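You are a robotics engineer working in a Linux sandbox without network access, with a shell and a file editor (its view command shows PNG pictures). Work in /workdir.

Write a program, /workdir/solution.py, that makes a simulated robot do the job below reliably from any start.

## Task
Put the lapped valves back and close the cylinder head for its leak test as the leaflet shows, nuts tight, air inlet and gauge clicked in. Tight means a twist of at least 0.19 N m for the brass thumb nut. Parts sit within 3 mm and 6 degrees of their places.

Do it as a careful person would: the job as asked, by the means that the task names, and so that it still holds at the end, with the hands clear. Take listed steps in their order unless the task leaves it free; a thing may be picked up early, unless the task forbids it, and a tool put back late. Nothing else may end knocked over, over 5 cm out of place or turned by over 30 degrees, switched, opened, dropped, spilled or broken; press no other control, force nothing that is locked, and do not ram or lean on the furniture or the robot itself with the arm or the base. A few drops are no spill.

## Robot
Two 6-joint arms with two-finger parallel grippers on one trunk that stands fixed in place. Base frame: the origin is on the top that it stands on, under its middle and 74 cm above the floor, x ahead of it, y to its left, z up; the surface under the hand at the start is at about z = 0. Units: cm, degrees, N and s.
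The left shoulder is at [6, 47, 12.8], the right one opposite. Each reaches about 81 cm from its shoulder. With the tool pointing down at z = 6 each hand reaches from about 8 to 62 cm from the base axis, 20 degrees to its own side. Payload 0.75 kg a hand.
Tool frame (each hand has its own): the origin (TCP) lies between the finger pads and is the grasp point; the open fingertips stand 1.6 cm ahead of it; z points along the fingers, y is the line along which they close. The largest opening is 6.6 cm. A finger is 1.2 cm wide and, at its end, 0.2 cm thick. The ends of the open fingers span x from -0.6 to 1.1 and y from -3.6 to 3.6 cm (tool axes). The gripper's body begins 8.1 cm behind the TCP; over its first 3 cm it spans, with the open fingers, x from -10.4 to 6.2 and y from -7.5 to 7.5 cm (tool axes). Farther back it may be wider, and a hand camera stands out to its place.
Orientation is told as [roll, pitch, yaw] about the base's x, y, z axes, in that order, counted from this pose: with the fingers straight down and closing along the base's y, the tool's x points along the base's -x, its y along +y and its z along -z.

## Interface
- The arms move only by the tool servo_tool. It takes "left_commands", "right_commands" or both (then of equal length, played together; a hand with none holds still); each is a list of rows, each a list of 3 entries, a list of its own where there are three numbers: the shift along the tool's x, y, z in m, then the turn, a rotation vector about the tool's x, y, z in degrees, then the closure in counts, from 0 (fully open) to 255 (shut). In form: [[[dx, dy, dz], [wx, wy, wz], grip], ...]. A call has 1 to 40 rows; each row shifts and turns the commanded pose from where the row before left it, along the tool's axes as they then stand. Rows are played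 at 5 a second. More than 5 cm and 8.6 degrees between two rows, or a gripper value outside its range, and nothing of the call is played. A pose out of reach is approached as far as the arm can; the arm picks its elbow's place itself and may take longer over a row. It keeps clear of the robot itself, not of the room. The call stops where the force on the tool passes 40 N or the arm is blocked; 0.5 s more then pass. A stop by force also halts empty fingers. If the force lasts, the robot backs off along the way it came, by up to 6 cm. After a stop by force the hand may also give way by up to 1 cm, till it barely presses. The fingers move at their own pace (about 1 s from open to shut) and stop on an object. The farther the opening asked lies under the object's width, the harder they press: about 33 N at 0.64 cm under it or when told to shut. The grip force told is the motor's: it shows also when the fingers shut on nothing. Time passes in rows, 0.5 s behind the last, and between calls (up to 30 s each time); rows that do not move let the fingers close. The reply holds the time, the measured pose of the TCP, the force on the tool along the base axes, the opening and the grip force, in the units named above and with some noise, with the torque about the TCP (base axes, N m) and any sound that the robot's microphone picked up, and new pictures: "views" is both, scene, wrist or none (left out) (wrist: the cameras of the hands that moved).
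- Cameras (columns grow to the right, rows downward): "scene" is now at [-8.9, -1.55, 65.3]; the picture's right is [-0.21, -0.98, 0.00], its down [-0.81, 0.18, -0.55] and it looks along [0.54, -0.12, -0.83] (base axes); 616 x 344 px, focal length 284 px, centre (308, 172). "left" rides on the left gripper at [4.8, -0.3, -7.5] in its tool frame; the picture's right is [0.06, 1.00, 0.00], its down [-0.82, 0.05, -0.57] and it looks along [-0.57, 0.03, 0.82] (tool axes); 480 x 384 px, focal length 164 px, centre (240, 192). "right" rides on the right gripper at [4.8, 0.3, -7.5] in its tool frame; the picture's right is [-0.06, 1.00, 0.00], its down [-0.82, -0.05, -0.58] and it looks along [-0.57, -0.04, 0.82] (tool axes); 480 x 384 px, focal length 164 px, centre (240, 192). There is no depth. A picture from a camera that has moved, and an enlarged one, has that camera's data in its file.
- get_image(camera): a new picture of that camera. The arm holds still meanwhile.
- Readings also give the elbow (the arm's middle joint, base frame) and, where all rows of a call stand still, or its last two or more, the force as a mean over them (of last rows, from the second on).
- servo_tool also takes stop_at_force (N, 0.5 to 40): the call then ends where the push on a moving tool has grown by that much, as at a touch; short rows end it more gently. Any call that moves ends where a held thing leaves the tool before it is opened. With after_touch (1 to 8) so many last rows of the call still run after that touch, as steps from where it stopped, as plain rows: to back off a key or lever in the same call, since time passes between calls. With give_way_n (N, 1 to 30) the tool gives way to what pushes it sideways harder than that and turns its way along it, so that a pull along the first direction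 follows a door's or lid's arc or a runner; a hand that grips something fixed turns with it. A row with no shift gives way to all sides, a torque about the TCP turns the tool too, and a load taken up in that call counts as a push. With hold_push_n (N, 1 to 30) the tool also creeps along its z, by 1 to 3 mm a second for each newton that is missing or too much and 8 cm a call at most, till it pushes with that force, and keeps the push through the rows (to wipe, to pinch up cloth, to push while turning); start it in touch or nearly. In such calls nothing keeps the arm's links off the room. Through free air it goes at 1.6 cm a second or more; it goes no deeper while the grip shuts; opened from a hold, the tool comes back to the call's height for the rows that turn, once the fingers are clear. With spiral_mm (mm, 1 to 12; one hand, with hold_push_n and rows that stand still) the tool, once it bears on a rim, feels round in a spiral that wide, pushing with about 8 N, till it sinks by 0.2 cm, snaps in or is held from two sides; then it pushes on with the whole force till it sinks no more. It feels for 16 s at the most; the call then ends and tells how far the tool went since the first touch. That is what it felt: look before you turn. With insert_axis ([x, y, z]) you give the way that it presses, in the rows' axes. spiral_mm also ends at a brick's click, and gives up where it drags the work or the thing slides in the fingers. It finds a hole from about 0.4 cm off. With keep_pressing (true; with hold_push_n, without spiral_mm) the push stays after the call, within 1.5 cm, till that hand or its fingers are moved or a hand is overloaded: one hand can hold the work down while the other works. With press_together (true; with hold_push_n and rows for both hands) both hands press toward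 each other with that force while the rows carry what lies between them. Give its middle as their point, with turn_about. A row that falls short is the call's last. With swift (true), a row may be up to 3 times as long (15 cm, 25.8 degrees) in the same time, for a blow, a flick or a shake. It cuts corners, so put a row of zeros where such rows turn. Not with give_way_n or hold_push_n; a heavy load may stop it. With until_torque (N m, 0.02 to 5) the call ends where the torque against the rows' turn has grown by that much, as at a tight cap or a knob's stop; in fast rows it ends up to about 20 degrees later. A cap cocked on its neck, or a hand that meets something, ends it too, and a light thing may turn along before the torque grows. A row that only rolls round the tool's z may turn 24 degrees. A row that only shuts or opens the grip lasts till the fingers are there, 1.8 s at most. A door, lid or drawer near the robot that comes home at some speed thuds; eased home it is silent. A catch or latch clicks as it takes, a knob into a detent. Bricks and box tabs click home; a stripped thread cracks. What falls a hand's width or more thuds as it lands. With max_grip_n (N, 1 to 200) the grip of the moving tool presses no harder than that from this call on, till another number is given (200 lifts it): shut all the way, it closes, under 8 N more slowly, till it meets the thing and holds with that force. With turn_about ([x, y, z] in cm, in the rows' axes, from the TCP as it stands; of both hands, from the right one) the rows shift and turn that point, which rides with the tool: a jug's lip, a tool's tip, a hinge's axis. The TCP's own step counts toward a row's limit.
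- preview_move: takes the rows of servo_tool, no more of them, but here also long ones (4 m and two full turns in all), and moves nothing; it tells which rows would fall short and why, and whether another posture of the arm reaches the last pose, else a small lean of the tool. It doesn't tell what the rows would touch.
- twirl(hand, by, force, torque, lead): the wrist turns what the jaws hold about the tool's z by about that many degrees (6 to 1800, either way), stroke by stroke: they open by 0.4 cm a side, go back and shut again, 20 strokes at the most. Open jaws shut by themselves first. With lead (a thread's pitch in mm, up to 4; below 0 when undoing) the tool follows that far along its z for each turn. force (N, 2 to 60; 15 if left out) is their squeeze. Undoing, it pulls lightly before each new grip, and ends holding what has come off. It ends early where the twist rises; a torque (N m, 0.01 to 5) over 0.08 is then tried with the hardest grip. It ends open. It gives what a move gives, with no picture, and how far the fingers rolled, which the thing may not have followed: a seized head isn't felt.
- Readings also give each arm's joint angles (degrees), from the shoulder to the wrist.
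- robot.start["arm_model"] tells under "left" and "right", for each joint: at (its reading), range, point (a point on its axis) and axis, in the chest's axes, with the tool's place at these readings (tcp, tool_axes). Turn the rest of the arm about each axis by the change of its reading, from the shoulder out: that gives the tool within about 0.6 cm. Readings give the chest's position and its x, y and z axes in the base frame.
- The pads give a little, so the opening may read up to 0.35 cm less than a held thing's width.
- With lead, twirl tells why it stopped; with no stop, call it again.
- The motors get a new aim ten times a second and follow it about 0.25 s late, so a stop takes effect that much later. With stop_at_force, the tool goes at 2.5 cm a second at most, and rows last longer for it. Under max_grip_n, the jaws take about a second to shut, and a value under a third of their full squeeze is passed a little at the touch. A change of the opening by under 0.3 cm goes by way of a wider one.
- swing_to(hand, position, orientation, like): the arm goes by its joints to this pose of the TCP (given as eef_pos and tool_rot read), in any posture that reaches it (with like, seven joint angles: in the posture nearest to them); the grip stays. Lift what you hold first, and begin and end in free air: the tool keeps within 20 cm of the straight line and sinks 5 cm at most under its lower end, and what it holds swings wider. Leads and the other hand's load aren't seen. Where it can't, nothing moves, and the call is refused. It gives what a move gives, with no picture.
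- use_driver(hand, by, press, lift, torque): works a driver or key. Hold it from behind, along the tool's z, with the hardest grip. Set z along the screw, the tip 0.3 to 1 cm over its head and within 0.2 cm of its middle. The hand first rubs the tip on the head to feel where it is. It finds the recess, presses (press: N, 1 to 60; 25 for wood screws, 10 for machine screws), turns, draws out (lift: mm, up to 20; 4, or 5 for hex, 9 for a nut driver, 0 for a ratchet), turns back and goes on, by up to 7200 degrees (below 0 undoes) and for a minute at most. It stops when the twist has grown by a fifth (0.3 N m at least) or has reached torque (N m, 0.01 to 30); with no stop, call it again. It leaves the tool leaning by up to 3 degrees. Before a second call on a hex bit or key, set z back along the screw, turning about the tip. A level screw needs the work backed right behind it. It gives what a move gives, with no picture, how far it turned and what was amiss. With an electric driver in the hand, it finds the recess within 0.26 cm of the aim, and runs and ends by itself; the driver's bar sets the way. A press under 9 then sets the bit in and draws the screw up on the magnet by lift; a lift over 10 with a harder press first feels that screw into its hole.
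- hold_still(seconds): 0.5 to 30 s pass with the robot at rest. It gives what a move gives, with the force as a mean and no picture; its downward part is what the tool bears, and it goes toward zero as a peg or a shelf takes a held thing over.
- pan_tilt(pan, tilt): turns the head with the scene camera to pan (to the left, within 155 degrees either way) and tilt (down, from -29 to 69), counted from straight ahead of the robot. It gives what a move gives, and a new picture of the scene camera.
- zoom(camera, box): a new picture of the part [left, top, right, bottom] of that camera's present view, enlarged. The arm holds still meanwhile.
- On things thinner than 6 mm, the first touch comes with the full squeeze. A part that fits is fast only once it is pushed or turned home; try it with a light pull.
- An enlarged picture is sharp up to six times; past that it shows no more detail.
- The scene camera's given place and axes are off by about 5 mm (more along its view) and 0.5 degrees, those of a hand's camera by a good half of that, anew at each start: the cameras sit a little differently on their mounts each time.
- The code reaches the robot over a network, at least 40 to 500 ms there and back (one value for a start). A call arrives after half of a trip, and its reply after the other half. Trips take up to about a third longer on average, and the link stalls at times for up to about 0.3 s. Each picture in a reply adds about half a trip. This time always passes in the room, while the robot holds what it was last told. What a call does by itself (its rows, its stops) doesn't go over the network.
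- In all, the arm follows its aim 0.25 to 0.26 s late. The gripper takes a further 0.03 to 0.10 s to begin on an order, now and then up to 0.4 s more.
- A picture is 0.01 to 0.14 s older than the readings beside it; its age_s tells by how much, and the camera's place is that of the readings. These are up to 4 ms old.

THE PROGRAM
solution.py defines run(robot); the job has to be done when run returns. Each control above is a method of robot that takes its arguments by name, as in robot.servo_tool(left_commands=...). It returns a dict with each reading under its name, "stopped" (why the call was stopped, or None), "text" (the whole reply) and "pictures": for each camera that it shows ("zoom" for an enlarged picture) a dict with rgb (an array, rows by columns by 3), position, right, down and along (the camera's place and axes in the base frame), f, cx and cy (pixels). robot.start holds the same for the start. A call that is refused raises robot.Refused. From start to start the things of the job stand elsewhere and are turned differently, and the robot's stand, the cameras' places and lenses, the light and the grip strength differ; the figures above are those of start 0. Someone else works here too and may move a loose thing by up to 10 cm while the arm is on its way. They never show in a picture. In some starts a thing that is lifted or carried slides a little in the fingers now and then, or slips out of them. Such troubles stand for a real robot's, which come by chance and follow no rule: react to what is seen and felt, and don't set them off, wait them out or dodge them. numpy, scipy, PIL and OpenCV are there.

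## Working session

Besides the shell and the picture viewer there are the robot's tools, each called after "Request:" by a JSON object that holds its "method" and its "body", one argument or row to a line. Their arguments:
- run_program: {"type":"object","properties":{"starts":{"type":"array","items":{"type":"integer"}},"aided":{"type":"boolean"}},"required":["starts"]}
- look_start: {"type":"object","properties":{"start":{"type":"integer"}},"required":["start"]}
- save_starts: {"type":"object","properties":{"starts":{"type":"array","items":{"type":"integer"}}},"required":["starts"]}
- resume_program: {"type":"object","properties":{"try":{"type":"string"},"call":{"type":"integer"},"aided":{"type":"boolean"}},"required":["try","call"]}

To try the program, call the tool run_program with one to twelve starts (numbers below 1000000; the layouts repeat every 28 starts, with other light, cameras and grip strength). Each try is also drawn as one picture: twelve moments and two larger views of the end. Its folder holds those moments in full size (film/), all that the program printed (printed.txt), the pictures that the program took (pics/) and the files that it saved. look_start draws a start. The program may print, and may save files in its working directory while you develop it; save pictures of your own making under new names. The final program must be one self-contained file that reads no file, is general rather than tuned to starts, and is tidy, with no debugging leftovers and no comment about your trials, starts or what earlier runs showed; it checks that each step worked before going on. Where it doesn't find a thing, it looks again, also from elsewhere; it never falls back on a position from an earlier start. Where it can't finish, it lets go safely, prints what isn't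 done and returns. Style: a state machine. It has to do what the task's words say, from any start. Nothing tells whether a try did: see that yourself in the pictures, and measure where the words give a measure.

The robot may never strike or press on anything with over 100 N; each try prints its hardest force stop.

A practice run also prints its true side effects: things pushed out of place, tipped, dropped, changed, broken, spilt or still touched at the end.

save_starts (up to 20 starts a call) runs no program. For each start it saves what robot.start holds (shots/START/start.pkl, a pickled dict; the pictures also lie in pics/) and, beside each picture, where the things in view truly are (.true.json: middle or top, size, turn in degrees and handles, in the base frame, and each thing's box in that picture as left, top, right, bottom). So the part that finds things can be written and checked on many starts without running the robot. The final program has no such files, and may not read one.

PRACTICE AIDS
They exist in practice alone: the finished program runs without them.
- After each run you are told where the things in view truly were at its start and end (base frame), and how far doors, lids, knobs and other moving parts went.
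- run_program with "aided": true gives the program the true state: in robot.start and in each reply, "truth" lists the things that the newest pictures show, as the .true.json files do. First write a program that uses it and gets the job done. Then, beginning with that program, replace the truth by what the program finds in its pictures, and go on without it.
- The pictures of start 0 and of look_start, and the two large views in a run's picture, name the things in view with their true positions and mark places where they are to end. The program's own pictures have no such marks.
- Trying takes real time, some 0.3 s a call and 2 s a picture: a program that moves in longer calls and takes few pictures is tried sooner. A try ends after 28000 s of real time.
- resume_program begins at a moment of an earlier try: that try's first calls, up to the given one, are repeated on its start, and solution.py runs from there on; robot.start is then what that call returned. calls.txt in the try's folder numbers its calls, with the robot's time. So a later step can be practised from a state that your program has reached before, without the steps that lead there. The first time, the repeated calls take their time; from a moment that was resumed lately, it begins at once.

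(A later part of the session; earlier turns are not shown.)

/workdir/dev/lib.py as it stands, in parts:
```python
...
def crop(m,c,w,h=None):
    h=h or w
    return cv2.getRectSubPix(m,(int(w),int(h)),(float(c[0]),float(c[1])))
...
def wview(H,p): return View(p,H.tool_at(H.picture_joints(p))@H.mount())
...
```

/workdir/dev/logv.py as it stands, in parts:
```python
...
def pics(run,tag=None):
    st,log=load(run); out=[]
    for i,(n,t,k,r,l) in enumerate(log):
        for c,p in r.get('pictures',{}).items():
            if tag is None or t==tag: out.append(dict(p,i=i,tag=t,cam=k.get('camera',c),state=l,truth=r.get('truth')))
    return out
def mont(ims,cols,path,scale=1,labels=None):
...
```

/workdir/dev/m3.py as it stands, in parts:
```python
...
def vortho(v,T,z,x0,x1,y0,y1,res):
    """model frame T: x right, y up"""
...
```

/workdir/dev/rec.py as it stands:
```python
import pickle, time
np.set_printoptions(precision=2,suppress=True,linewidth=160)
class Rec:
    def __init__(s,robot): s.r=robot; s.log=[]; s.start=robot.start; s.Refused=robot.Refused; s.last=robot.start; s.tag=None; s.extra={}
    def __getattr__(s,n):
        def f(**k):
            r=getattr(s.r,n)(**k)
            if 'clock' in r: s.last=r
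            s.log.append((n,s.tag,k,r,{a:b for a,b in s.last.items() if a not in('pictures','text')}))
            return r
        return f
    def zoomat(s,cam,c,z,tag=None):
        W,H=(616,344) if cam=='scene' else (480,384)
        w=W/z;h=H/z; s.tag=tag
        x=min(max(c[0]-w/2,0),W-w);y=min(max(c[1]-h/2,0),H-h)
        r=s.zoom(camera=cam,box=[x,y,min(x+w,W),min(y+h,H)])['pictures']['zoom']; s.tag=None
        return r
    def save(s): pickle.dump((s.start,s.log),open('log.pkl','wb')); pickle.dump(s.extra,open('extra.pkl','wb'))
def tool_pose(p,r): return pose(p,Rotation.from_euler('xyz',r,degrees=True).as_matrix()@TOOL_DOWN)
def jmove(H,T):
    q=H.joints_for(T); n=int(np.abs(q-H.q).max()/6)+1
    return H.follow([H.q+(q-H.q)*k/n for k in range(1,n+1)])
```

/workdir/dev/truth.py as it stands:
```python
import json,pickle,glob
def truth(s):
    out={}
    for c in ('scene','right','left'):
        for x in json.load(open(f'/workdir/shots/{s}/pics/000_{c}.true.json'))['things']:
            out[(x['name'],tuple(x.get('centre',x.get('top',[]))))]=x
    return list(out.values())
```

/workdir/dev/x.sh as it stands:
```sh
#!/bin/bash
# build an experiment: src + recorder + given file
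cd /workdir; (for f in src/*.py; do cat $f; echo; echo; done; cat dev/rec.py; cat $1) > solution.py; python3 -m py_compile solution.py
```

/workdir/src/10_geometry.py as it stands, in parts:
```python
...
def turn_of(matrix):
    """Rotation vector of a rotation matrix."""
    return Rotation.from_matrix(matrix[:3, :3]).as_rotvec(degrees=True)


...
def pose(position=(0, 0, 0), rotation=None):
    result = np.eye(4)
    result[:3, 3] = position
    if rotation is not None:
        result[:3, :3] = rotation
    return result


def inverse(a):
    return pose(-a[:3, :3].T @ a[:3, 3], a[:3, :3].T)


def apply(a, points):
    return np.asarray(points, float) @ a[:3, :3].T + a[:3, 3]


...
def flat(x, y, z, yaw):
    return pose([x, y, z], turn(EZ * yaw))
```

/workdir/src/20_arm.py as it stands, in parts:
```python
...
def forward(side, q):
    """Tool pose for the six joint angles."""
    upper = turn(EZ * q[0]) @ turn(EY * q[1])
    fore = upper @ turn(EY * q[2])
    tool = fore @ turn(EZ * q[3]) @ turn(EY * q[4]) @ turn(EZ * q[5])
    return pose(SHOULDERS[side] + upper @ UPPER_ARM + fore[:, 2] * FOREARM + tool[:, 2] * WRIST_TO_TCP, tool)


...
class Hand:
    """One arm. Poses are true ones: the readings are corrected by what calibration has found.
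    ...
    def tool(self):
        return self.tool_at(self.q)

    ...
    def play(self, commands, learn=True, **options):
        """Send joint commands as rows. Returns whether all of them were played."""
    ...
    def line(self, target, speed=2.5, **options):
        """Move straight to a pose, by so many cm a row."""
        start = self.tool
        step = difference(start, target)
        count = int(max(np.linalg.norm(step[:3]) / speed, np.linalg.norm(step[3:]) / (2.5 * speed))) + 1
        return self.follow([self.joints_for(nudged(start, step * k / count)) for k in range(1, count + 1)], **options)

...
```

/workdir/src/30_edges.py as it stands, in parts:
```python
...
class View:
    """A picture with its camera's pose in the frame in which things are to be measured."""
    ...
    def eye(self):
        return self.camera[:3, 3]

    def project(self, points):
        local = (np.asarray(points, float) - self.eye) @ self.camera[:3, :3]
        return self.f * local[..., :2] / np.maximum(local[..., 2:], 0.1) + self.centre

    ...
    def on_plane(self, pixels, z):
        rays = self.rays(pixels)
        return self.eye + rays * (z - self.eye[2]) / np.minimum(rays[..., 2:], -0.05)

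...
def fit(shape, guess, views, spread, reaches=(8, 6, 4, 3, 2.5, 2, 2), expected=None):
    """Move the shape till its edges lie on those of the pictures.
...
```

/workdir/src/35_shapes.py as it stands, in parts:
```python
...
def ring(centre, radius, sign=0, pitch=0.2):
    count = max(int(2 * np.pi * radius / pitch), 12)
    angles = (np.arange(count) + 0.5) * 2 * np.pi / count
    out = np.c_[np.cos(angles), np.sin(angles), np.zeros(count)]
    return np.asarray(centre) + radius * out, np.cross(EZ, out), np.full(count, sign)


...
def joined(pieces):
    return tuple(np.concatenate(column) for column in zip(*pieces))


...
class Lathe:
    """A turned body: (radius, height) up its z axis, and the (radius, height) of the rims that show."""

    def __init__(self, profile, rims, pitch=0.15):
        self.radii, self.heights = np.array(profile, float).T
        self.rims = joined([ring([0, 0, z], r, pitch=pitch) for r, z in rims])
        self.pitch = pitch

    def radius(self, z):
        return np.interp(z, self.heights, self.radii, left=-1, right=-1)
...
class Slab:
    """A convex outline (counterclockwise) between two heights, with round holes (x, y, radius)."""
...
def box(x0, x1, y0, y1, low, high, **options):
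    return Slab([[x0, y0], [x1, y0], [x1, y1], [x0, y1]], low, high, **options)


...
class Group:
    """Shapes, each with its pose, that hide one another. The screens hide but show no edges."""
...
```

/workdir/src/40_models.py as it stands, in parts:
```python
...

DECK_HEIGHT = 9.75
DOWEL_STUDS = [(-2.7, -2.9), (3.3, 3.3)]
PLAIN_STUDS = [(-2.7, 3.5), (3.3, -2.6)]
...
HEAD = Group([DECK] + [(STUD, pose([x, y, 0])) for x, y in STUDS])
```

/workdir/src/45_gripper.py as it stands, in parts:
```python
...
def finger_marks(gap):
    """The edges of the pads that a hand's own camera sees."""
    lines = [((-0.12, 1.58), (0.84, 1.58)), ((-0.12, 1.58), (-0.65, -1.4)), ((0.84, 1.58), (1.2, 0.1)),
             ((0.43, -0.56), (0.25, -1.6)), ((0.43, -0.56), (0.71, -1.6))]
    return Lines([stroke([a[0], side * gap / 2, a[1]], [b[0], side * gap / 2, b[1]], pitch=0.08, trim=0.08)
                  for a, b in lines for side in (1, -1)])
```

View /workdir/v/a.png

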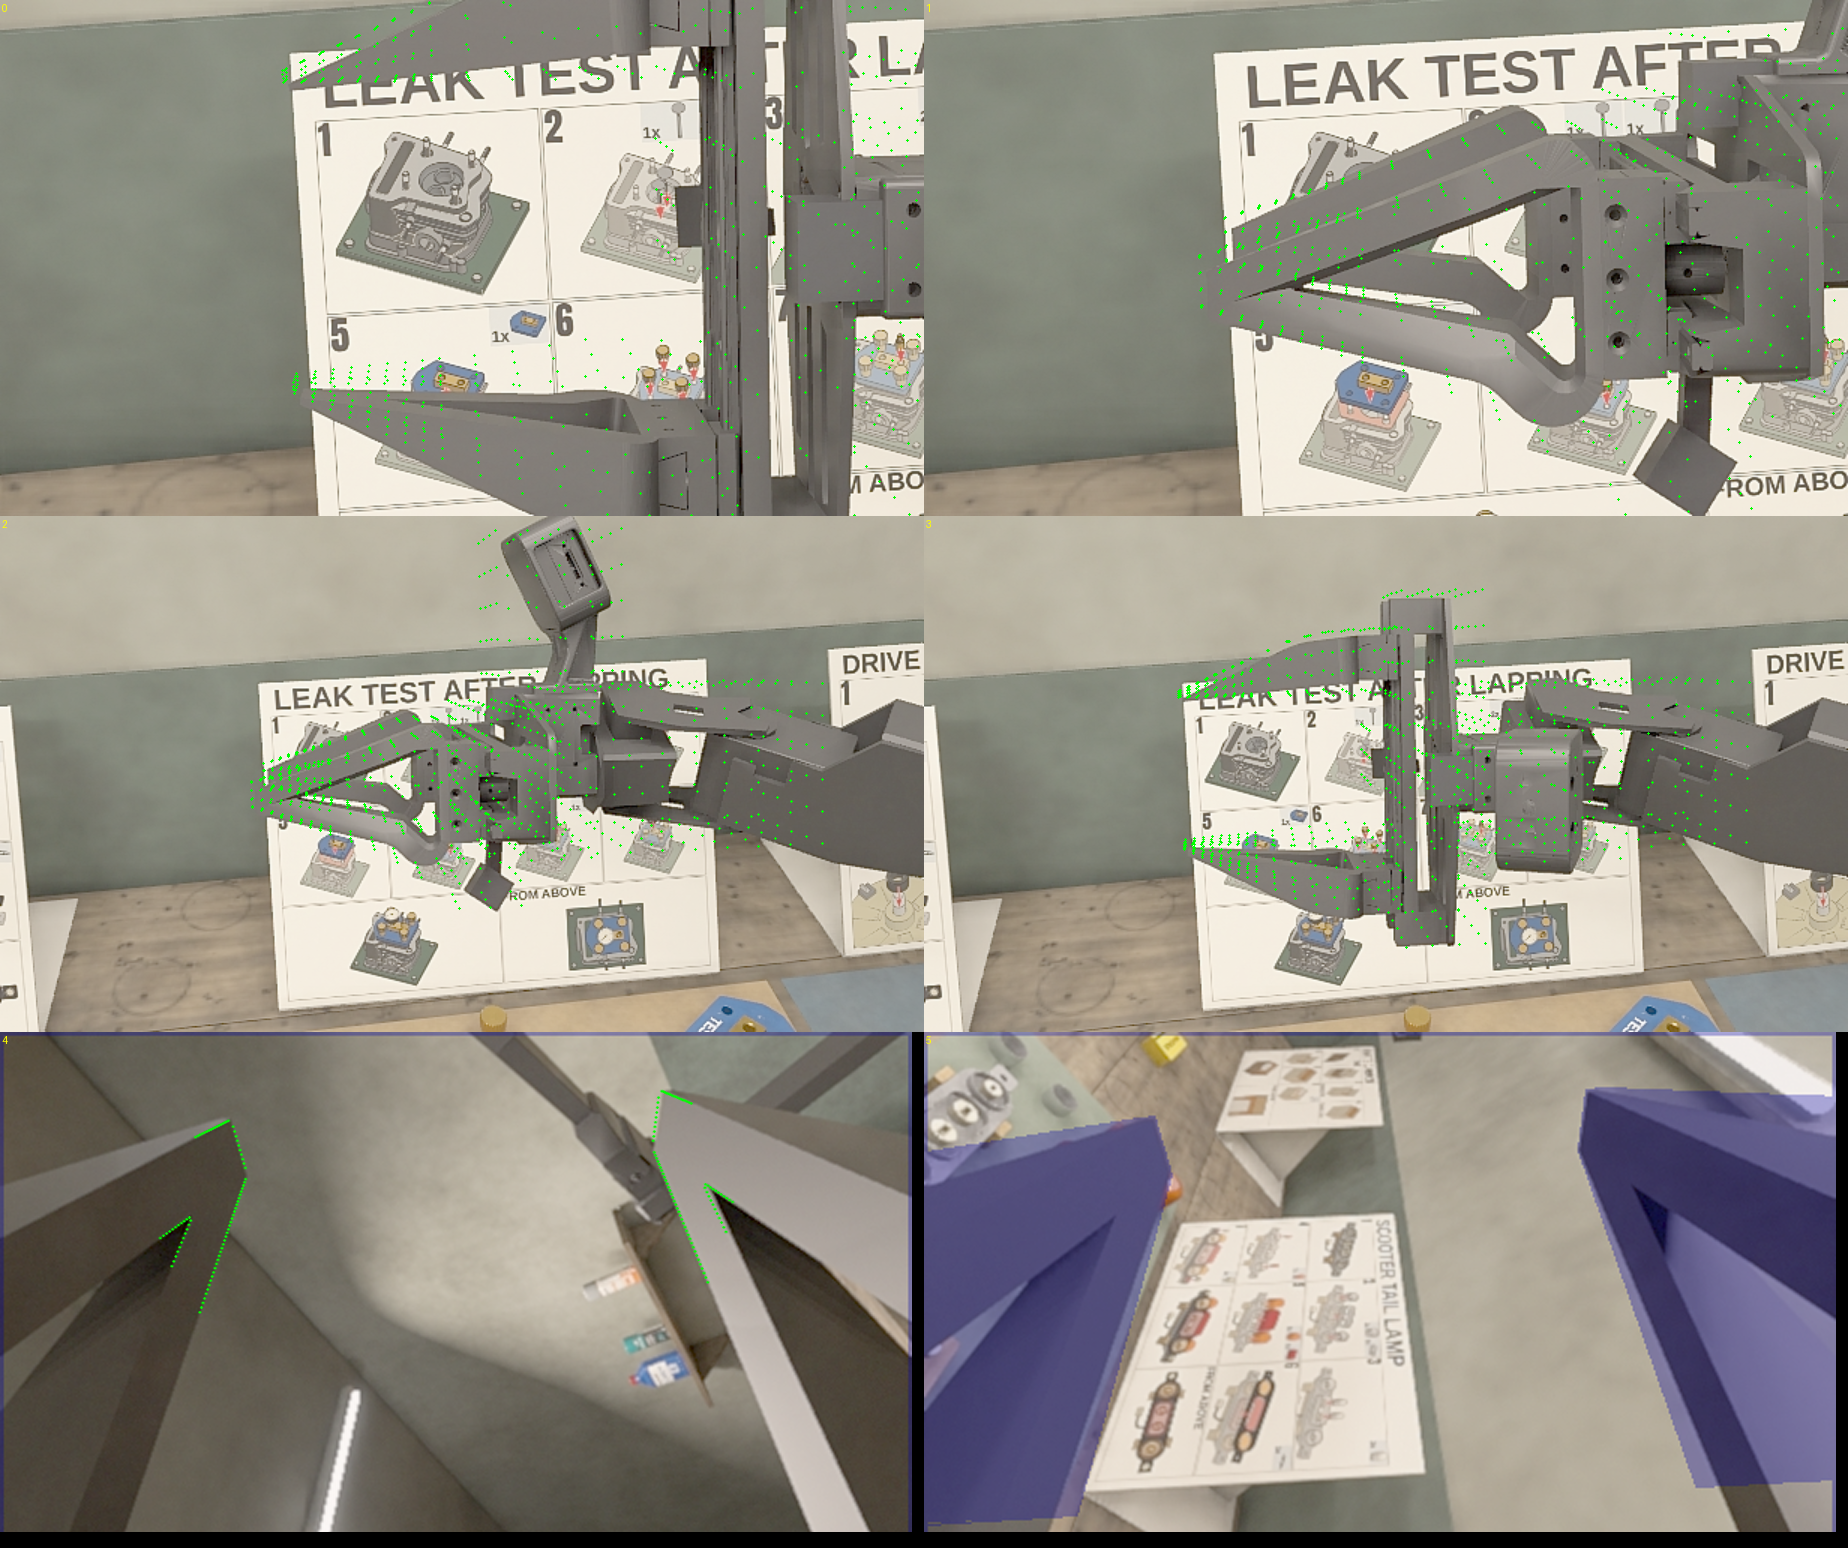

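```bash
cd /workdir
cd dev && python3 -c "
from lib import *
for s in range(28):
    o=[]
    for x in truth(s):
        c=x.get('centre',[0,0,0]); n=x['name']
        dr=np.hypot(c[0]-6,c[1]+47); dl=np.hypot(c[0]-6,c[1]-47)
        k={'large lapped valve':'LV','small lapped valve':'SV','hollow dowel':'dw','red rubber seal':'SEAL','blue test plate':'PLATE','brass thumb nut':'nut','yellow air inlet':'in','pressure gauge':'ga'}.get(n)
        if k and (dr>58 or dr<16 or k=='SEAL' and dr>50): o.append('%s(%.0f,%.0f%s R%.0f L%.0f)'%(k,c[0],c[1],' y%.0f'%x['yaw'] if k in('SEAL','PLATE') else '',dr,dl))
    print(s,' '.join(o))
"
```

```text
0 SEAL(38,9 y-70 R64 L50) nut(13,-36 R13 L84)
1 SV(45,3 R63 L59) dw(38,14 R69 L46) SEAL(29,6 y-110 R58 L46) ga(20,-41 R15 L90)
2 SV(48,2 R64 L62) SEAL(36,4 y-88 R59 L53)
3 
4 dw(44,4 R64 L58) SEAL(44,-12 y-83 R52 L70)
5 SV(48,8 R70 L57) dw(46,-2 R61 L63) dw(49,-5 R60 L68) SEAL(38,7 y-90 R63 L51)
6 SEAL(38,5 y-90 R61 L53) nut(10,-33 R14 L80) nut(50,-6 R60 L69)
7 LV(31,8 R61 L46) dw(12,14 R62 L33) SEAL(41,7 y-90 R65 L53)
8 LV(24,21 R71 L31) dw(19,22 R70 L29) SEAL(41,13 y-70 R69 L49) PLATE(47,-3 y-97 R61 L64)
9 SEAL(42,7 y-77 R65 L54) in(18,-39 R14 L87)
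10 SEAL(43,10 y-64 R67 L52)
11 dw(42,-1 R59 L60) SEAL(39,8 y-90 R64 L51) ga(49,-5 R60 L68)
12 LV(48,-3 R61 L66) SEAL(40,14 y-84 R70 L47) nut(47,4 R66 L59)
13 dw(51,3 R67 L63) SEAL(39,15 y-105 R71 L46) nut(9,-35 R12 L82) ga(50,-8 R58 L70)
14 LV(32,16 R68 L40) SEAL(37,6 y-75 R61 L52)
15 dw(22,12 R61 L38) SEAL(39,5 y-106 R61 L53)
16 SV(29,6 R58 L47) SEAL(42,-3 y-64 R56 L62)
17 LV(49,10 R72 L57) SEAL(38,2 y-90 R58 L55)
18 LV(16,15 R63 L33) dw(47,8 R68 L57) dw(46,-4 R59 L65) SEAL(39,11 y-79 R67 L49)
19 SEAL(38,11 y-86 R66 L49) nut(15,-36 R14 L83)
20 LV(20,9 R58 L40) SV(48,-2 R62 L65) SEAL(41,10 y-71 R67 L51)
21 dw(22,12 R61 L39) SEAL(38,11 y-92 R67 L48)
22 dw(21,16 R64 L35) SEAL(40,8 y-71 R64 L52) nut(4,-33 R14 L80)
23 dw(25,16 R66 L36) SEAL(46,5 y-95 R66 L58) in(11,-33 R15 L80)
24 SV(32,17 R69 L40) SEAL(44,1 y-110 R61 L60) ga(6,-32 R15 L79)
25 SEAL(41,6 y-84 R63 L54) in(6,-34 R13 L81)
26 LV(47,-4 R60 L65) dw(51,15 R77 L55) SEAL(40,8 y-93 R65 L52)
27 dw(24,12 R61 L40) SEAL(38,8 y-79 R64 L51)
```

```bash
cd /workdir/dev && cat > m7.py <<'E'
from m3 import *
ps=[p for p in pics('008_start0') if p['tag'] is None]
vs=[wview(H,p) for p in ps]; hv=[wview(H,p) for p in pics('008_start0','H')]
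HP,sh=fit(HEAD,pose([28.19,-15.22,10.27]),hv[:8],[.5,.5,.5,1,1,1]); print(HP[:3,3],turn_of(HP),sh)
S=View(pics('008_start0','S')[0]); HS,sh=fit(HEAD,HP,[S],[1,1,1,.5,.5,1],(20,15,10,6,4,3,2)); print(HS[:3,3],turn_of(HS),sh)
def wire(v,T,boxes,sc):
    m=cv2.resize((255*(v.rgb/255.)**.6).astype(np.uint8),None,fx=sc,fy=sc,interpolation=cv2.INTER_CUBIC)
    for k,(x0,x1,y0,y1,z0,z1) in enumerate(boxes):
        c=[(x0,y0),(x1,y0),(x1,y1),(x0,y1)]; col=[(0,255,0),(255,0,255),(0,255,255),(255,255,0),(255,0,0)][k%5]
        for i in range(4):
            for a,b in (((*c[i],z0),(*c[i-1],z0)),((*c[i],z1),(*c[i-1],z1)),((*c[i],z0),(*c[i],z1))):
                u=(v.project(apply(T,[a,b]))*sc).astype(int); cv2.line(m,tuple(u[0].tolist()),tuple(u[1].tolist()),col,1)
    return m
if __name__=='__main__':
    B=[(-6,5.6,-4.8,8.6,-9,0),(-7.3,7.3,-7.5,10.5,-10.2,-9.0)]
    mont([wire(S,HS,B,1.5)]+[crop(wire(vs[i],HP,B,3),vs[i].project(apply(HP,[0,1.5,-4]))*3,924,516) for i in (7,10,12,8,9)],2,'/workdir/v/a.png')
E
python3 m7.py
```

```text
[ 28.19 -15.22  10.26] [-0.13 -0.13 -0.27] 0.7265046721337896
[ 27.45 -15.36  11.  ] [-0.13  0.   -0.01] 0.7711461627635413
```

View /workdir/v/a.png

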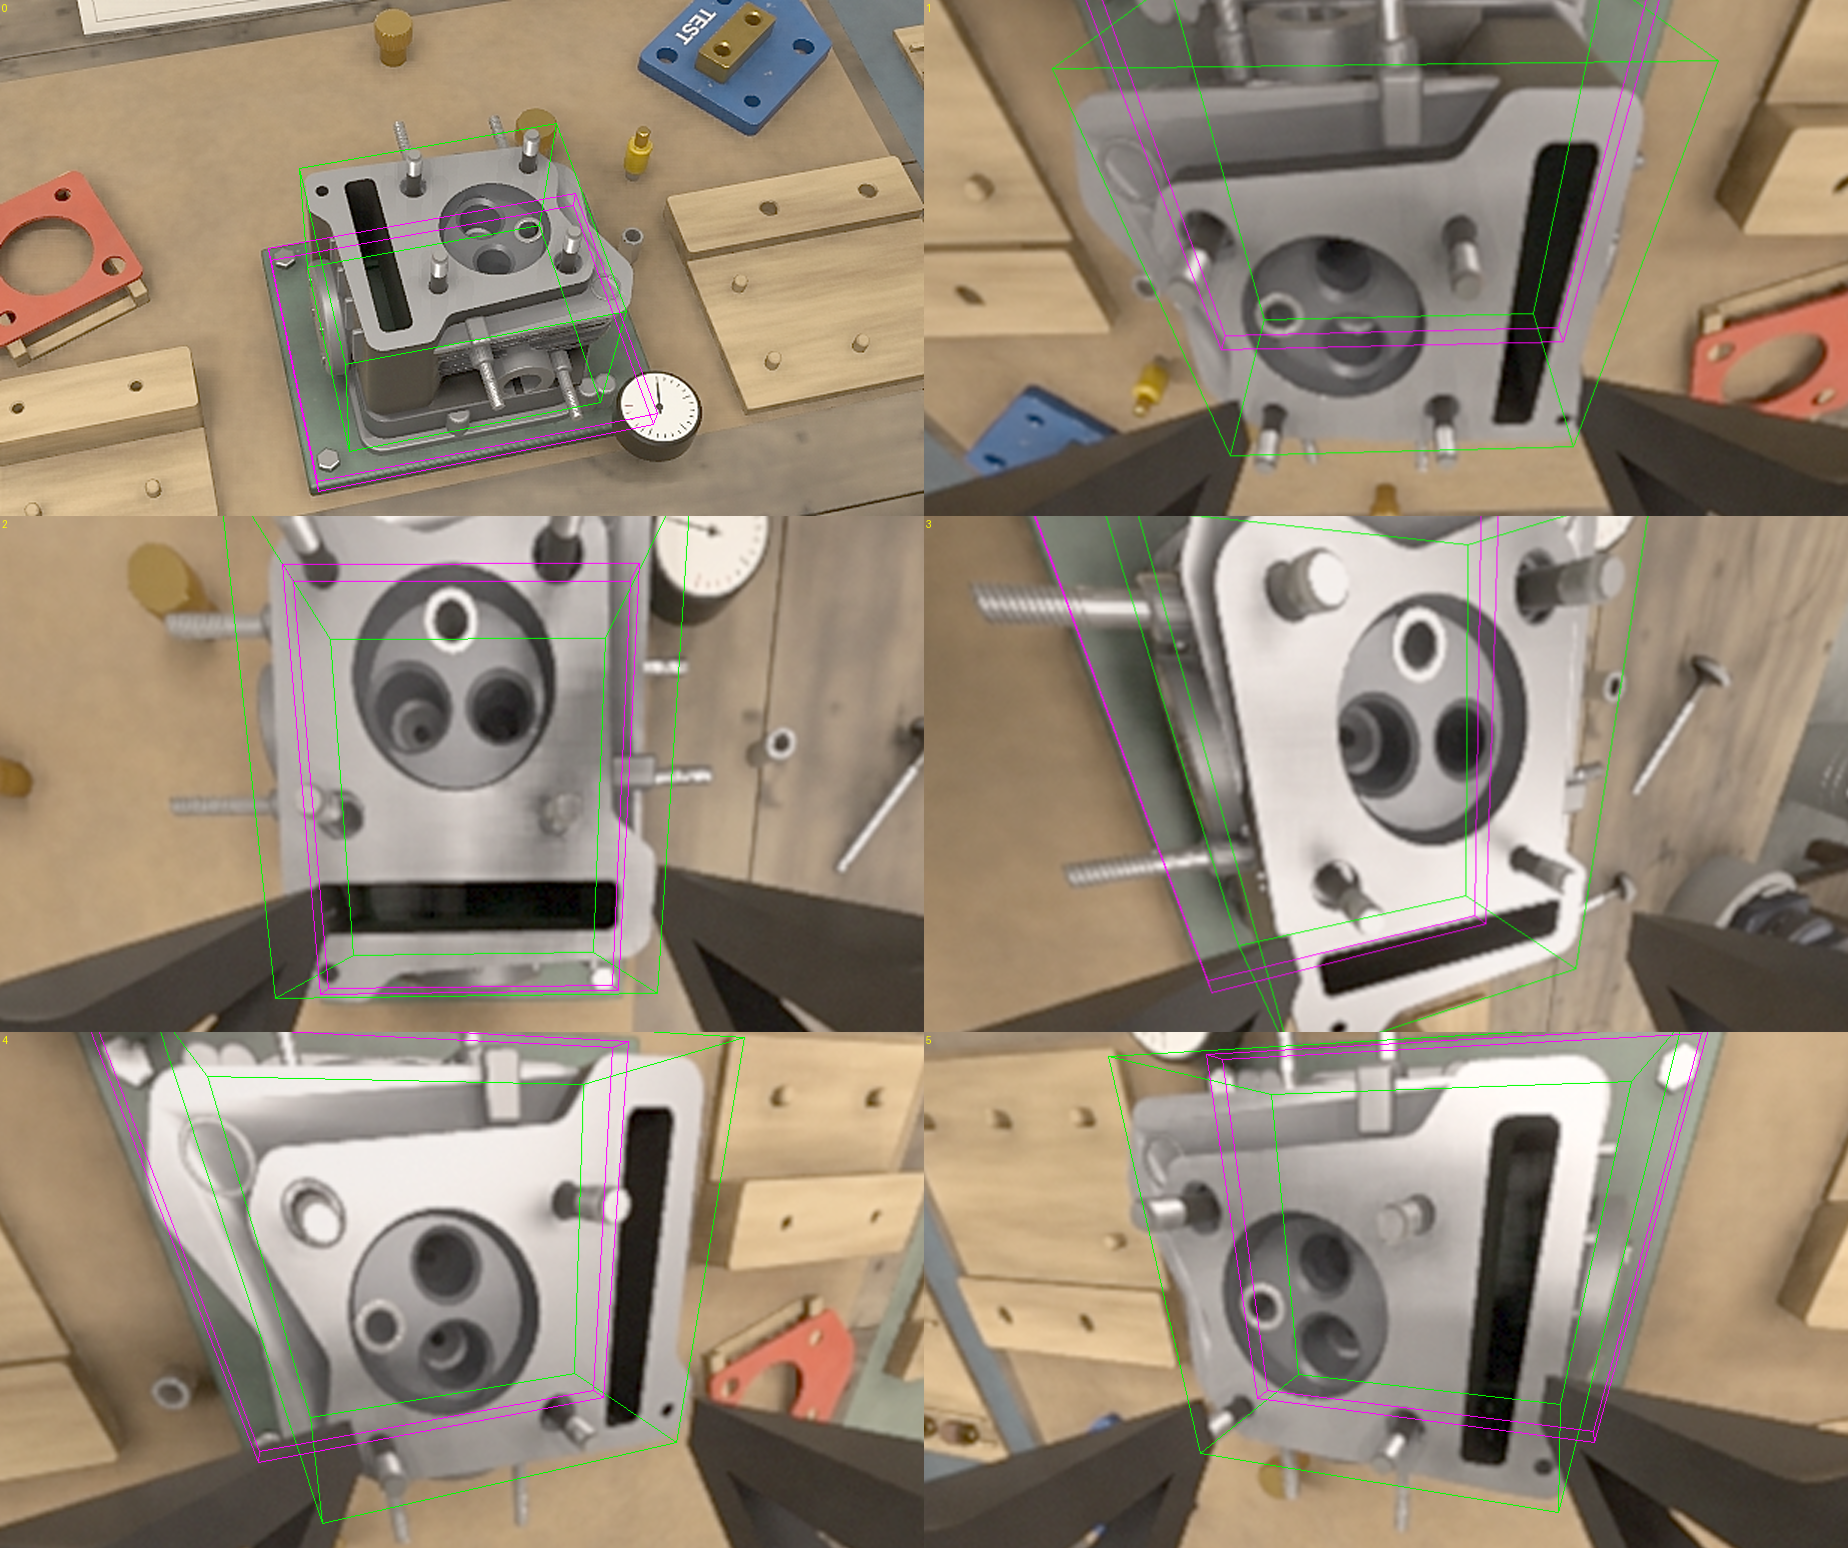

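```bash
cd /workdir/dev && cat > m8.py <<'E'
from m7 import *
HI=inverse(HP); Sv=View(pics('008_start0','S')[0]); Sv.camera=HP@inverse(HS)@Sv.camera
tiles={1:7,2:10,3:12,4:8,5:9}
def pt(*obs):
    V=[];P=[]
    for k,x,y in obs:
        x-=924*(k%2); y-=516*(k//2)
        if k==0: V.append(Sv); P.append((x/1.5,y/1.5))
        else: v=vs[tiles[k]]; V.append(v); P.append(v.project(apply(HP,[0,1.5,-4]))+(np.array([x,y])-[462,258])/3)
    return apply(HI,tri(V,P))
print('far stud -y',pt((0,494,118),(2,168,627),(3,975,598)))
print('far stud +y',pt((0,399,122),(2,171,806),(3,1065,877)))
print('near stud -y',pt((0,577,416),(2,686,667)))
print('near stud +y',pt((0,499,407),(2,711,775)))
print('fin corner',pt((0,632,275),(1,1077,140),(4,150,1190)))
print('fin corner2',pt((0,622,312),(1,1090,92),(4,168,1075)))
for u in ((268,248),(316,486),(655,412)): print('base',apply(HI,Sv.on_plane(np.array(u)/1.5,1.2)))
print('base foot',apply(HI,Sv.on_plane(np.array((316,496))/1.5,0.1)))
print('cover',apply(HI,Sv.on_plane(np.array((316,320))/1.5,5)))
for t,pts in (('vblock',[[(923,668-0),(0,0)]]),):pass
def planes(v,pts,z): return v.on_plane(np.array(pts,float),z)
ims=[vortho(V['nboard'][1],pose([27.3,-34.6,0]),.8,-8,8,-8,8,38),vortho(V['nboard'][1],pose([27.3,-34.6,0]),1.7,-8,8,-8,8,38),vortho(V['nboard'][0],pose([27.3,-34.6,0]),.8,-8,8,-8,8,38),
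 vortho(V['vblock'][0],pose([24.8,6.5,0]),.8,-8,8,-8,8,38),vortho(V['vblock'][0],pose([24.8,6.5,0]),3.2,-8,8,-8,8,38),vortho(V['seal'][0],flat(37.74,7.49,0,19.8),1.2,-8,8,-8,8,38)]
mont(ims,3,'/workdir/v/a.png')
N=V['nboard']; print('peg',tri(N,[p2(2,1,1168,442),p2(3,1,1573,415),p2(0,2,153,928)]),tri(N,[p2(2,1,1168,442),p2(3,1,1566,583),p2(0,2,153,928)]))
E
python3 m8.py
```

```text
[ 28.19 -15.22  10.26] [-0.13 -0.13 -0.27] 0.7265046721337896
[ 27.45 -15.36  11.  ] [-0.13  0.   -0.01] 0.7711461627635413
far stud -y [ 8.65 -2.44 -2.49]
far stud +y [ 9.3   2.69 -2.28]
near stud -y [-8.19 -2.39 -5.45]
near stud +y [-8.25  1.81 -2.7 ]
fin corner [-3.49 -6.25 -1.92]
fin corner2 [-5.2  -5.06 -1.52]
base [ 7.39 10.53 -9.06]
base [-7.49 10.63 -9.02]
base [-7.13 -7.41 -9.06]
base foot [ -7.54  10.69 -10.12]
cover [-0.17  9.08 -5.24]
peg [ 23.46 -34.14   5.91] [ 22.72 -29.7    1.37]
```

View /workdir/v/a.png

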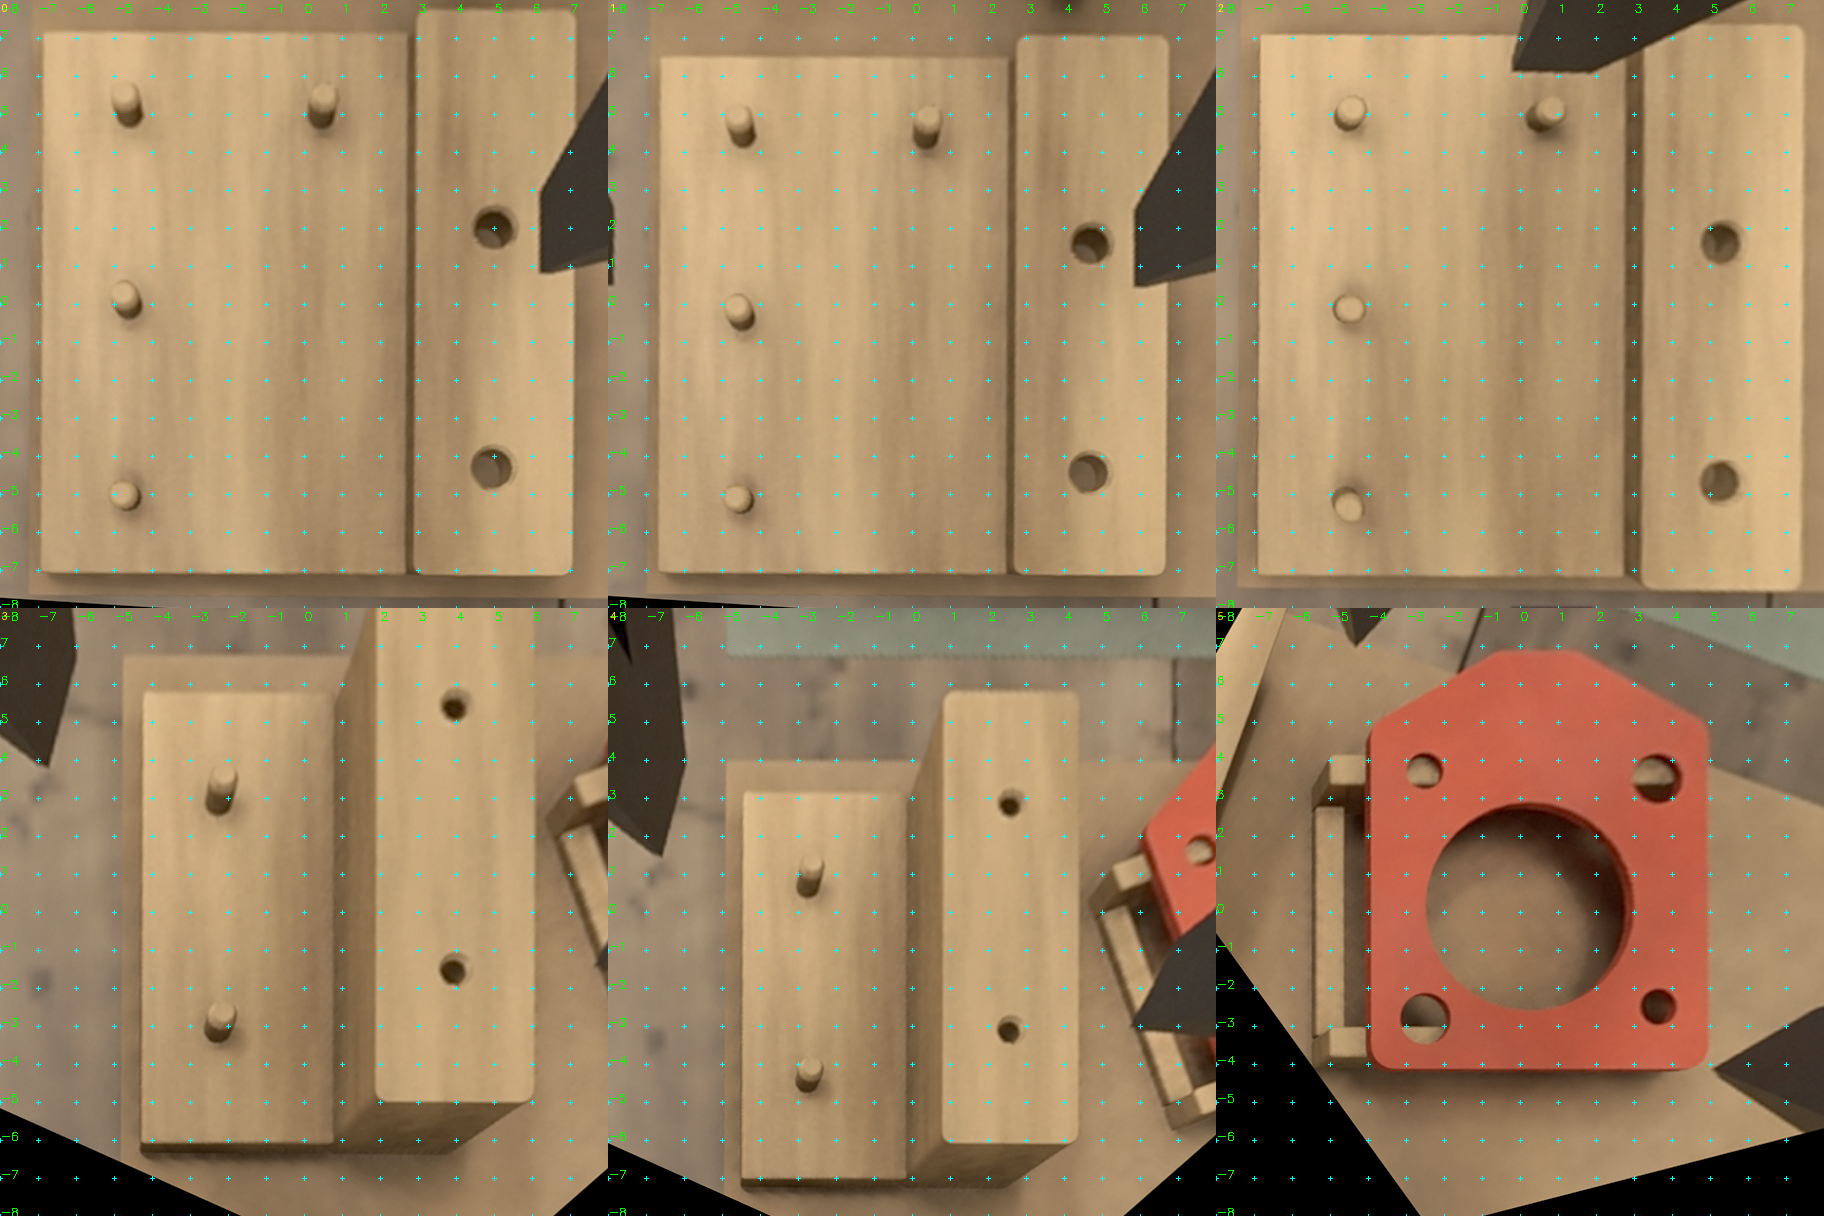

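```bash
cd /workdir && sed -i 's/^DECK_HEIGHT = 9.75/DECK_HEIGHT = 10.25/' src/40_models.py && cat >> src/40_models.py <<'E'
CASTING = Group([box(-5.8, 5.4, -4.4, 8.3, -DECK_HEIGHT, 0), box(-6.0, 6.0, -6.4, 9.3, -DECK_HEIGHT, -1.4),
                 box(-7.5, 7.5, -7.5, 10.7, -DECK_HEIGHT, -9.0), box(-8.4, 9.4, 1.4, 3.1, -3.1, -1.9),
                 box(0, 8.8, -2.9, -2.0, -2.9, -2.0), box(-8.4, 0, -2.9, -1.9, -5.9, -5.0)])

# --------------------------------------------------------------------------------------------
# The parts. The origin of each is in the middle of its foot, with z up as it sits when fitted;
# seal and plate have the head's x and y.
# --------------------------------------------------------------------------------------------


def valve_shape(r):
    profile = [(0.245, 0), (0.245, 5.5), (0.31, 5.9), (0.44, 6.2), (r - 0.2, 6.44), (r, 6.65), (r, 6.8)]
    return Lathe(profile, [(0.22, 0), (0.245, 5.0), (r - 0.2, 6.44), (r, 6.65), (r, 6.8)], 0.12)


LARGE_VALVE, SMALL_VALVE = valve_shape(1.245), valve_shape(1.045)
DOWEL = Lathe([(0.595, 0), (0.595, 2)], [(0.595, 0), (0.595, 2), (0.44, 2, 1), (0.44, 0, -1)], 0.1)
NUT = Lathe([(0.85, 0), (0.85, 1.7), (1.2, 1.7), (1.2, 3.1), (1.11, 3.2)], [(0.85, 0), (1.2, 1.7), (1.11, 3.2)])
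INLET = Lathe([(0.445, 0), (0.445, 1.15), (0.695, 1.15), (0.695, 3.1), (0.37, 3.1), (0.37, 4.3)],
              [(0.445, 0), (0.695, 1.15), (0.695, 3.1), (0.37, 3.1), (0.37, 4.3)], 0.1)
GAUGE = Lathe([(0.45, 0), (0.45, 1.15), (0.62, 1.15), (0.62, 2.9), (2.1, 2.9), (2.1, 4.86), (1.875, 5)],
              [(0.45, 0), (0.62, 1.15), (2.1, 2.9), (2.1, 4.86), (1.875, 5, -1)])
COVER_OUTLINE = [(-4.1, -4.2), (4.6, -4.2), (4.6, 4.7), (1.2, 6.6), (-0.8, 6.6), (-4.1, 4.7)]
PORTS = [(0.2, -1.7), (0.2, 1.7)]
SEAL = Slab(COVER_OUTLINE, 0, 0.3, [(x, y, 0.645) for x, y in DOWEL_STUDS] + [(x, y, 0.455) for x, y in PLAIN_STUDS]
            + [(0, 0, 2.67)], trim=0.6)
PLATE = Group([Slab(COVER_OUTLINE, 0, 1.2, [(x, y, 0.66) for x, y in DOWEL_STUDS]
                    + [(x, y, 0.48) for x, y in PLAIN_STUDS], trim=0.6),
               box(-0.88, 1.29, -2.79, 2.79, 1.2, 2.8, holes=[(x, y, 0.58) for x, y in PORTS], trim=0.3)])

PEG = Lathe([(0.34, 0), (0.34, 0.65)], [(0.3, 0.65)], 0.3)
NUT_BOARD = Group([box(-6.8, 2.8, -7.1, 7.1, 0, 0.8, pitch=0.5),
                   box(2.8, 6.8, -7.1, 7.1, 0, 1.7, holes=[(4.8, 1.6, 0.5), (4.8, -4.4, 0.5)], pitch=0.5)]
                  + [(PEG, pose([x, y, 0.8])) for x, y in [(-4.6, -5.1), (-4.6, 0), (-4.6, 5.1), (0.4, 5.1)]])
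VALVE_BLOCK = Group([box(-4.35, 0.75, -6, 6, 0, 0.8, pitch=0.5),
                     box(0.75, 4.35, -6, 6, 0, 3.2, holes=[(2.55, 3, 0.3), (2.55, -3, 0.3)], pitch=0.5)]
                    + [(PEG, pose([-2.25, y, 0.8])) for y in (-3, 3)])
SEAL_REST = Group([box(-5, 5, y - 0.4, y + 0.4, 0, 1.2) for y in (-3.6, 3.6)]
                  + [box(x - 0.4, x + 0.4, -3.2, 3.2, 0, 0.5) for x in (-4.6, 4.6)])
E
python3 - <<'E'
s=open('/workdir/src/35_shapes.py').read()
s=s.replace('''and the (radius, height) of the rims that show."""''','''and the rims that show as (radius, height[, sign])."""''')
s=s.replace("joined([ring([0, 0, z], r, pitch=pitch) for r, z in rims])","joined([ring([0, 0, z], r, *sign, pitch=pitch) for r, z, *sign in rims])")
open('/workdir/src/35_shapes.py','w').write(s)
E
cat > dev/e3.py <<'E'
def run(robot):
    rb=Rec(robot); H=Hand(rb,'right'); data=[]
    try:
        T0=tool_pose([30,-13,17],[0,0,0]); jmove(H,T0)
        for j,st,n in ((0,.05,16),(3,.07,16),(4,.06,16),(2,.1,18),(1,.1,22)):
            for sg in (1,-1):
                row=[]; q0=H.q.copy(); P0=H.tool
                for k in range(n):
                    c=H.command.copy(); c[j]+=sg*st; H.play([c],learn=False)
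                    J=(forward('right',H.q+np.eye(6)[j]*.1)[:3,3]-H.tool[:3,3])/.1
                    d=H.tool[:3,3]-P0[:3,3]; row.append(d@J/(J@J))
                print(j,sg*st,'mm/deg %.1f'%(10*np.linalg.norm(J)),np.array(row),'other mm %.2f'%(10*np.linalg.norm(d-row[-1]*J)))
    finally: rb.save()
E
dev/x.sh dev/e3.py
```

```text
(no output)
```

Request:
{"method": "run_program", "body": {
  "starts": [0]
}}

```text
start 0: the program ran to its end; ended at 137 s after 177 calls; force stops 0; side effects: none; picture: runs/011_start0/film.png
truly, at the start (base frame, cm): large lapped valve middle [8.8, -13.3, 0.7], turned -26.0 degrees; small lapped valve middle [13.6, -4.0, 0.6], turned -72.0 degrees; hollow dowel middle [14.8, -15.7, 1.0], turned 46.0 degrees; hollow dowel middle [31.6, -24.6, 1.0], turned 115.0 degrees; red rubber seal middle [37.5, 8.8, 1.4], turned -70.0 degrees; blue test plate middle [44.9, -36.4, 1.4], turned 127.0 degrees; brass thumb nut middle [7.1, -30.8, 1.6], turned -78.0 degrees; brass thumb nut middle [13.3, -36.4, 1.6], turned 76.0 degrees; brass thumb nut middle [49.3, -14.9, 1.6], turned -113.0 degrees; brass thumb nut middle [39.7, -21.3, 1.6], turned -100.0 degrees; yellow air inlet middle [37.0, -26.7, 2.2], turned 5.0 degrees; pressure gauge middle [19.7, -21.6, 2.5], turned 121.0 degrees; long reflector middle [36.5, 39.4, 1.0], turned -90.0 degrees; nut board middle [27.3, -34.6, 0.9], turned -90.0 degrees; orange indicator bulb middle [30.5, 27.0, 2.9], turned -90.0 degrees; black lamp surround middle [46.5, 46.0, 0.7], turned -90.0 degrees
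truly, at the end (base frame, cm): large lapped valve middle [8.8, -13.3, 0.7], turned -26.0 degrees; small lapped valve middle [13.6, -4.0, 0.6], turned -72.0 degrees; hollow dowel middle [14.8, -15.7, 1.0], turned 46.0 degrees; hollow dowel middle [31.6, -24.6, 1.0], turned 115.0 degrees; red rubber seal middle [37.5, 8.8, 1.4], turned -70.0 degrees; blue test plate middle [44.9, -36.4, 1.4], turned 127.0 degrees; brass thumb nut middle [7.1, -30.8, 1.6], turned -78.0 degrees; brass thumb nut middle [13.3, -36.4, 1.6], turned 76.0 degrees; brass thumb nut middle [49.3, -14.9, 1.6], turned -113.0 degrees; brass thumb nut middle [39.7, -21.3, 1.6], turned -100.0 degrees; yellow air inlet middle [37.0, -26.7, 2.2], turned 5.0 degrees; pressure gauge middle [19.7, -21.6, 2.5], turned 121.0 degrees; valve block middle [24.8, 6.5, 1.6], turned -90.0 degrees; seal rest middle [37.7, 7.8, 0.6], turned -70.0 degrees; nut board middle [27.3, -34.6, 0.9], turned -90.0 degrees; long reflector middle [36.5, 39.4, 1.0], turned -90.0 degrees
0 0.05 mm/deg 7.3 [ 0.    0.02  0.    0.01 -0.01  0.18  0.31  0.32  0.31  0.32  0.45  0.46  0.57  0.73  0.73  0.73] other mm 4.91
0 -0.05 mm/deg 7.3 [ 0.    0.    0.01  0.01  0.01  0.   -0.01 -0.04 -0.1  -0.19 -0.2  -0.2  -0.3  -0.37 -0.48 -0.49] other mm 0.59
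3 0.07 mm/deg 3.5 [-0.02 -0.03 -0.24 -0.22 -0.22 -0.24 -0.24  0.04  0.07  0.08  0.08  0.08  0.4   0.4   0.4   0.4 ] other mm 0.53
3 -0.07 mm/deg 3.5 [ 0.    0.    0.02  0.02  0.02  0.    0.    0.    0.   -0.   -0.46 -0.51 -0.51 -0.51 -0.51 -0.51] other mm 0.31
4 0.06 mm/deg 3.5 [0.   0.32 0.33 0.31 0.29 0.29 0.29 0.29 0.32 0.31 0.55 0.57 0.57 0.61 0.65 0.67] other mm 1.54
4 -0.06 mm/deg 3.5 [ 0.02  0.04  0.04  0.04  0.02  0.1   0.1   0.1   0.06 -0.25 -0.25 -0.27 -0.29 -0.31 -0.35 -0.37] other mm 0.52
2 0.1 mm/deg 6.7 [-0.01 -0.02 -0.08 -0.07  0.07  0.13  0.25  0.44  0.47  0.64  0.73  0.75  0.87  0.9   0.9   0.93  1.01  1.05] other mm 1.26
2 -0.1 mm/deg 6.7 [ 0.02  0.04  0.06  0.06  0.05  0.05  0.04  0.05  0.03  0.   -0.02 -0.05 -0.25 -0.29 -0.31 -0.5  -0.53 -0.75] other mm 0.85
1 0.1 mm/deg 7.3 [-0.   -0.   -0.    0.01  0.09  0.16  0.16  0.16  0.16  0.16  0.51  0.5   0.55  0.62  0.75  0.88  0.99  1.06  1.17  1.31  1.31  1.62] other mm 1.90
1 -0.1 mm/deg 7.3 [ 0.    0.   -0.01 -0.05 -0.07 -0.1  -0.12 -0.13 -0.16 -0.06 -0.08 -0.09 -0.12 -0.15 -0.18 -0.21 -0.24 -0.29 -0.54 -0.56 -0.58 -0.64] other mm 1.56
```

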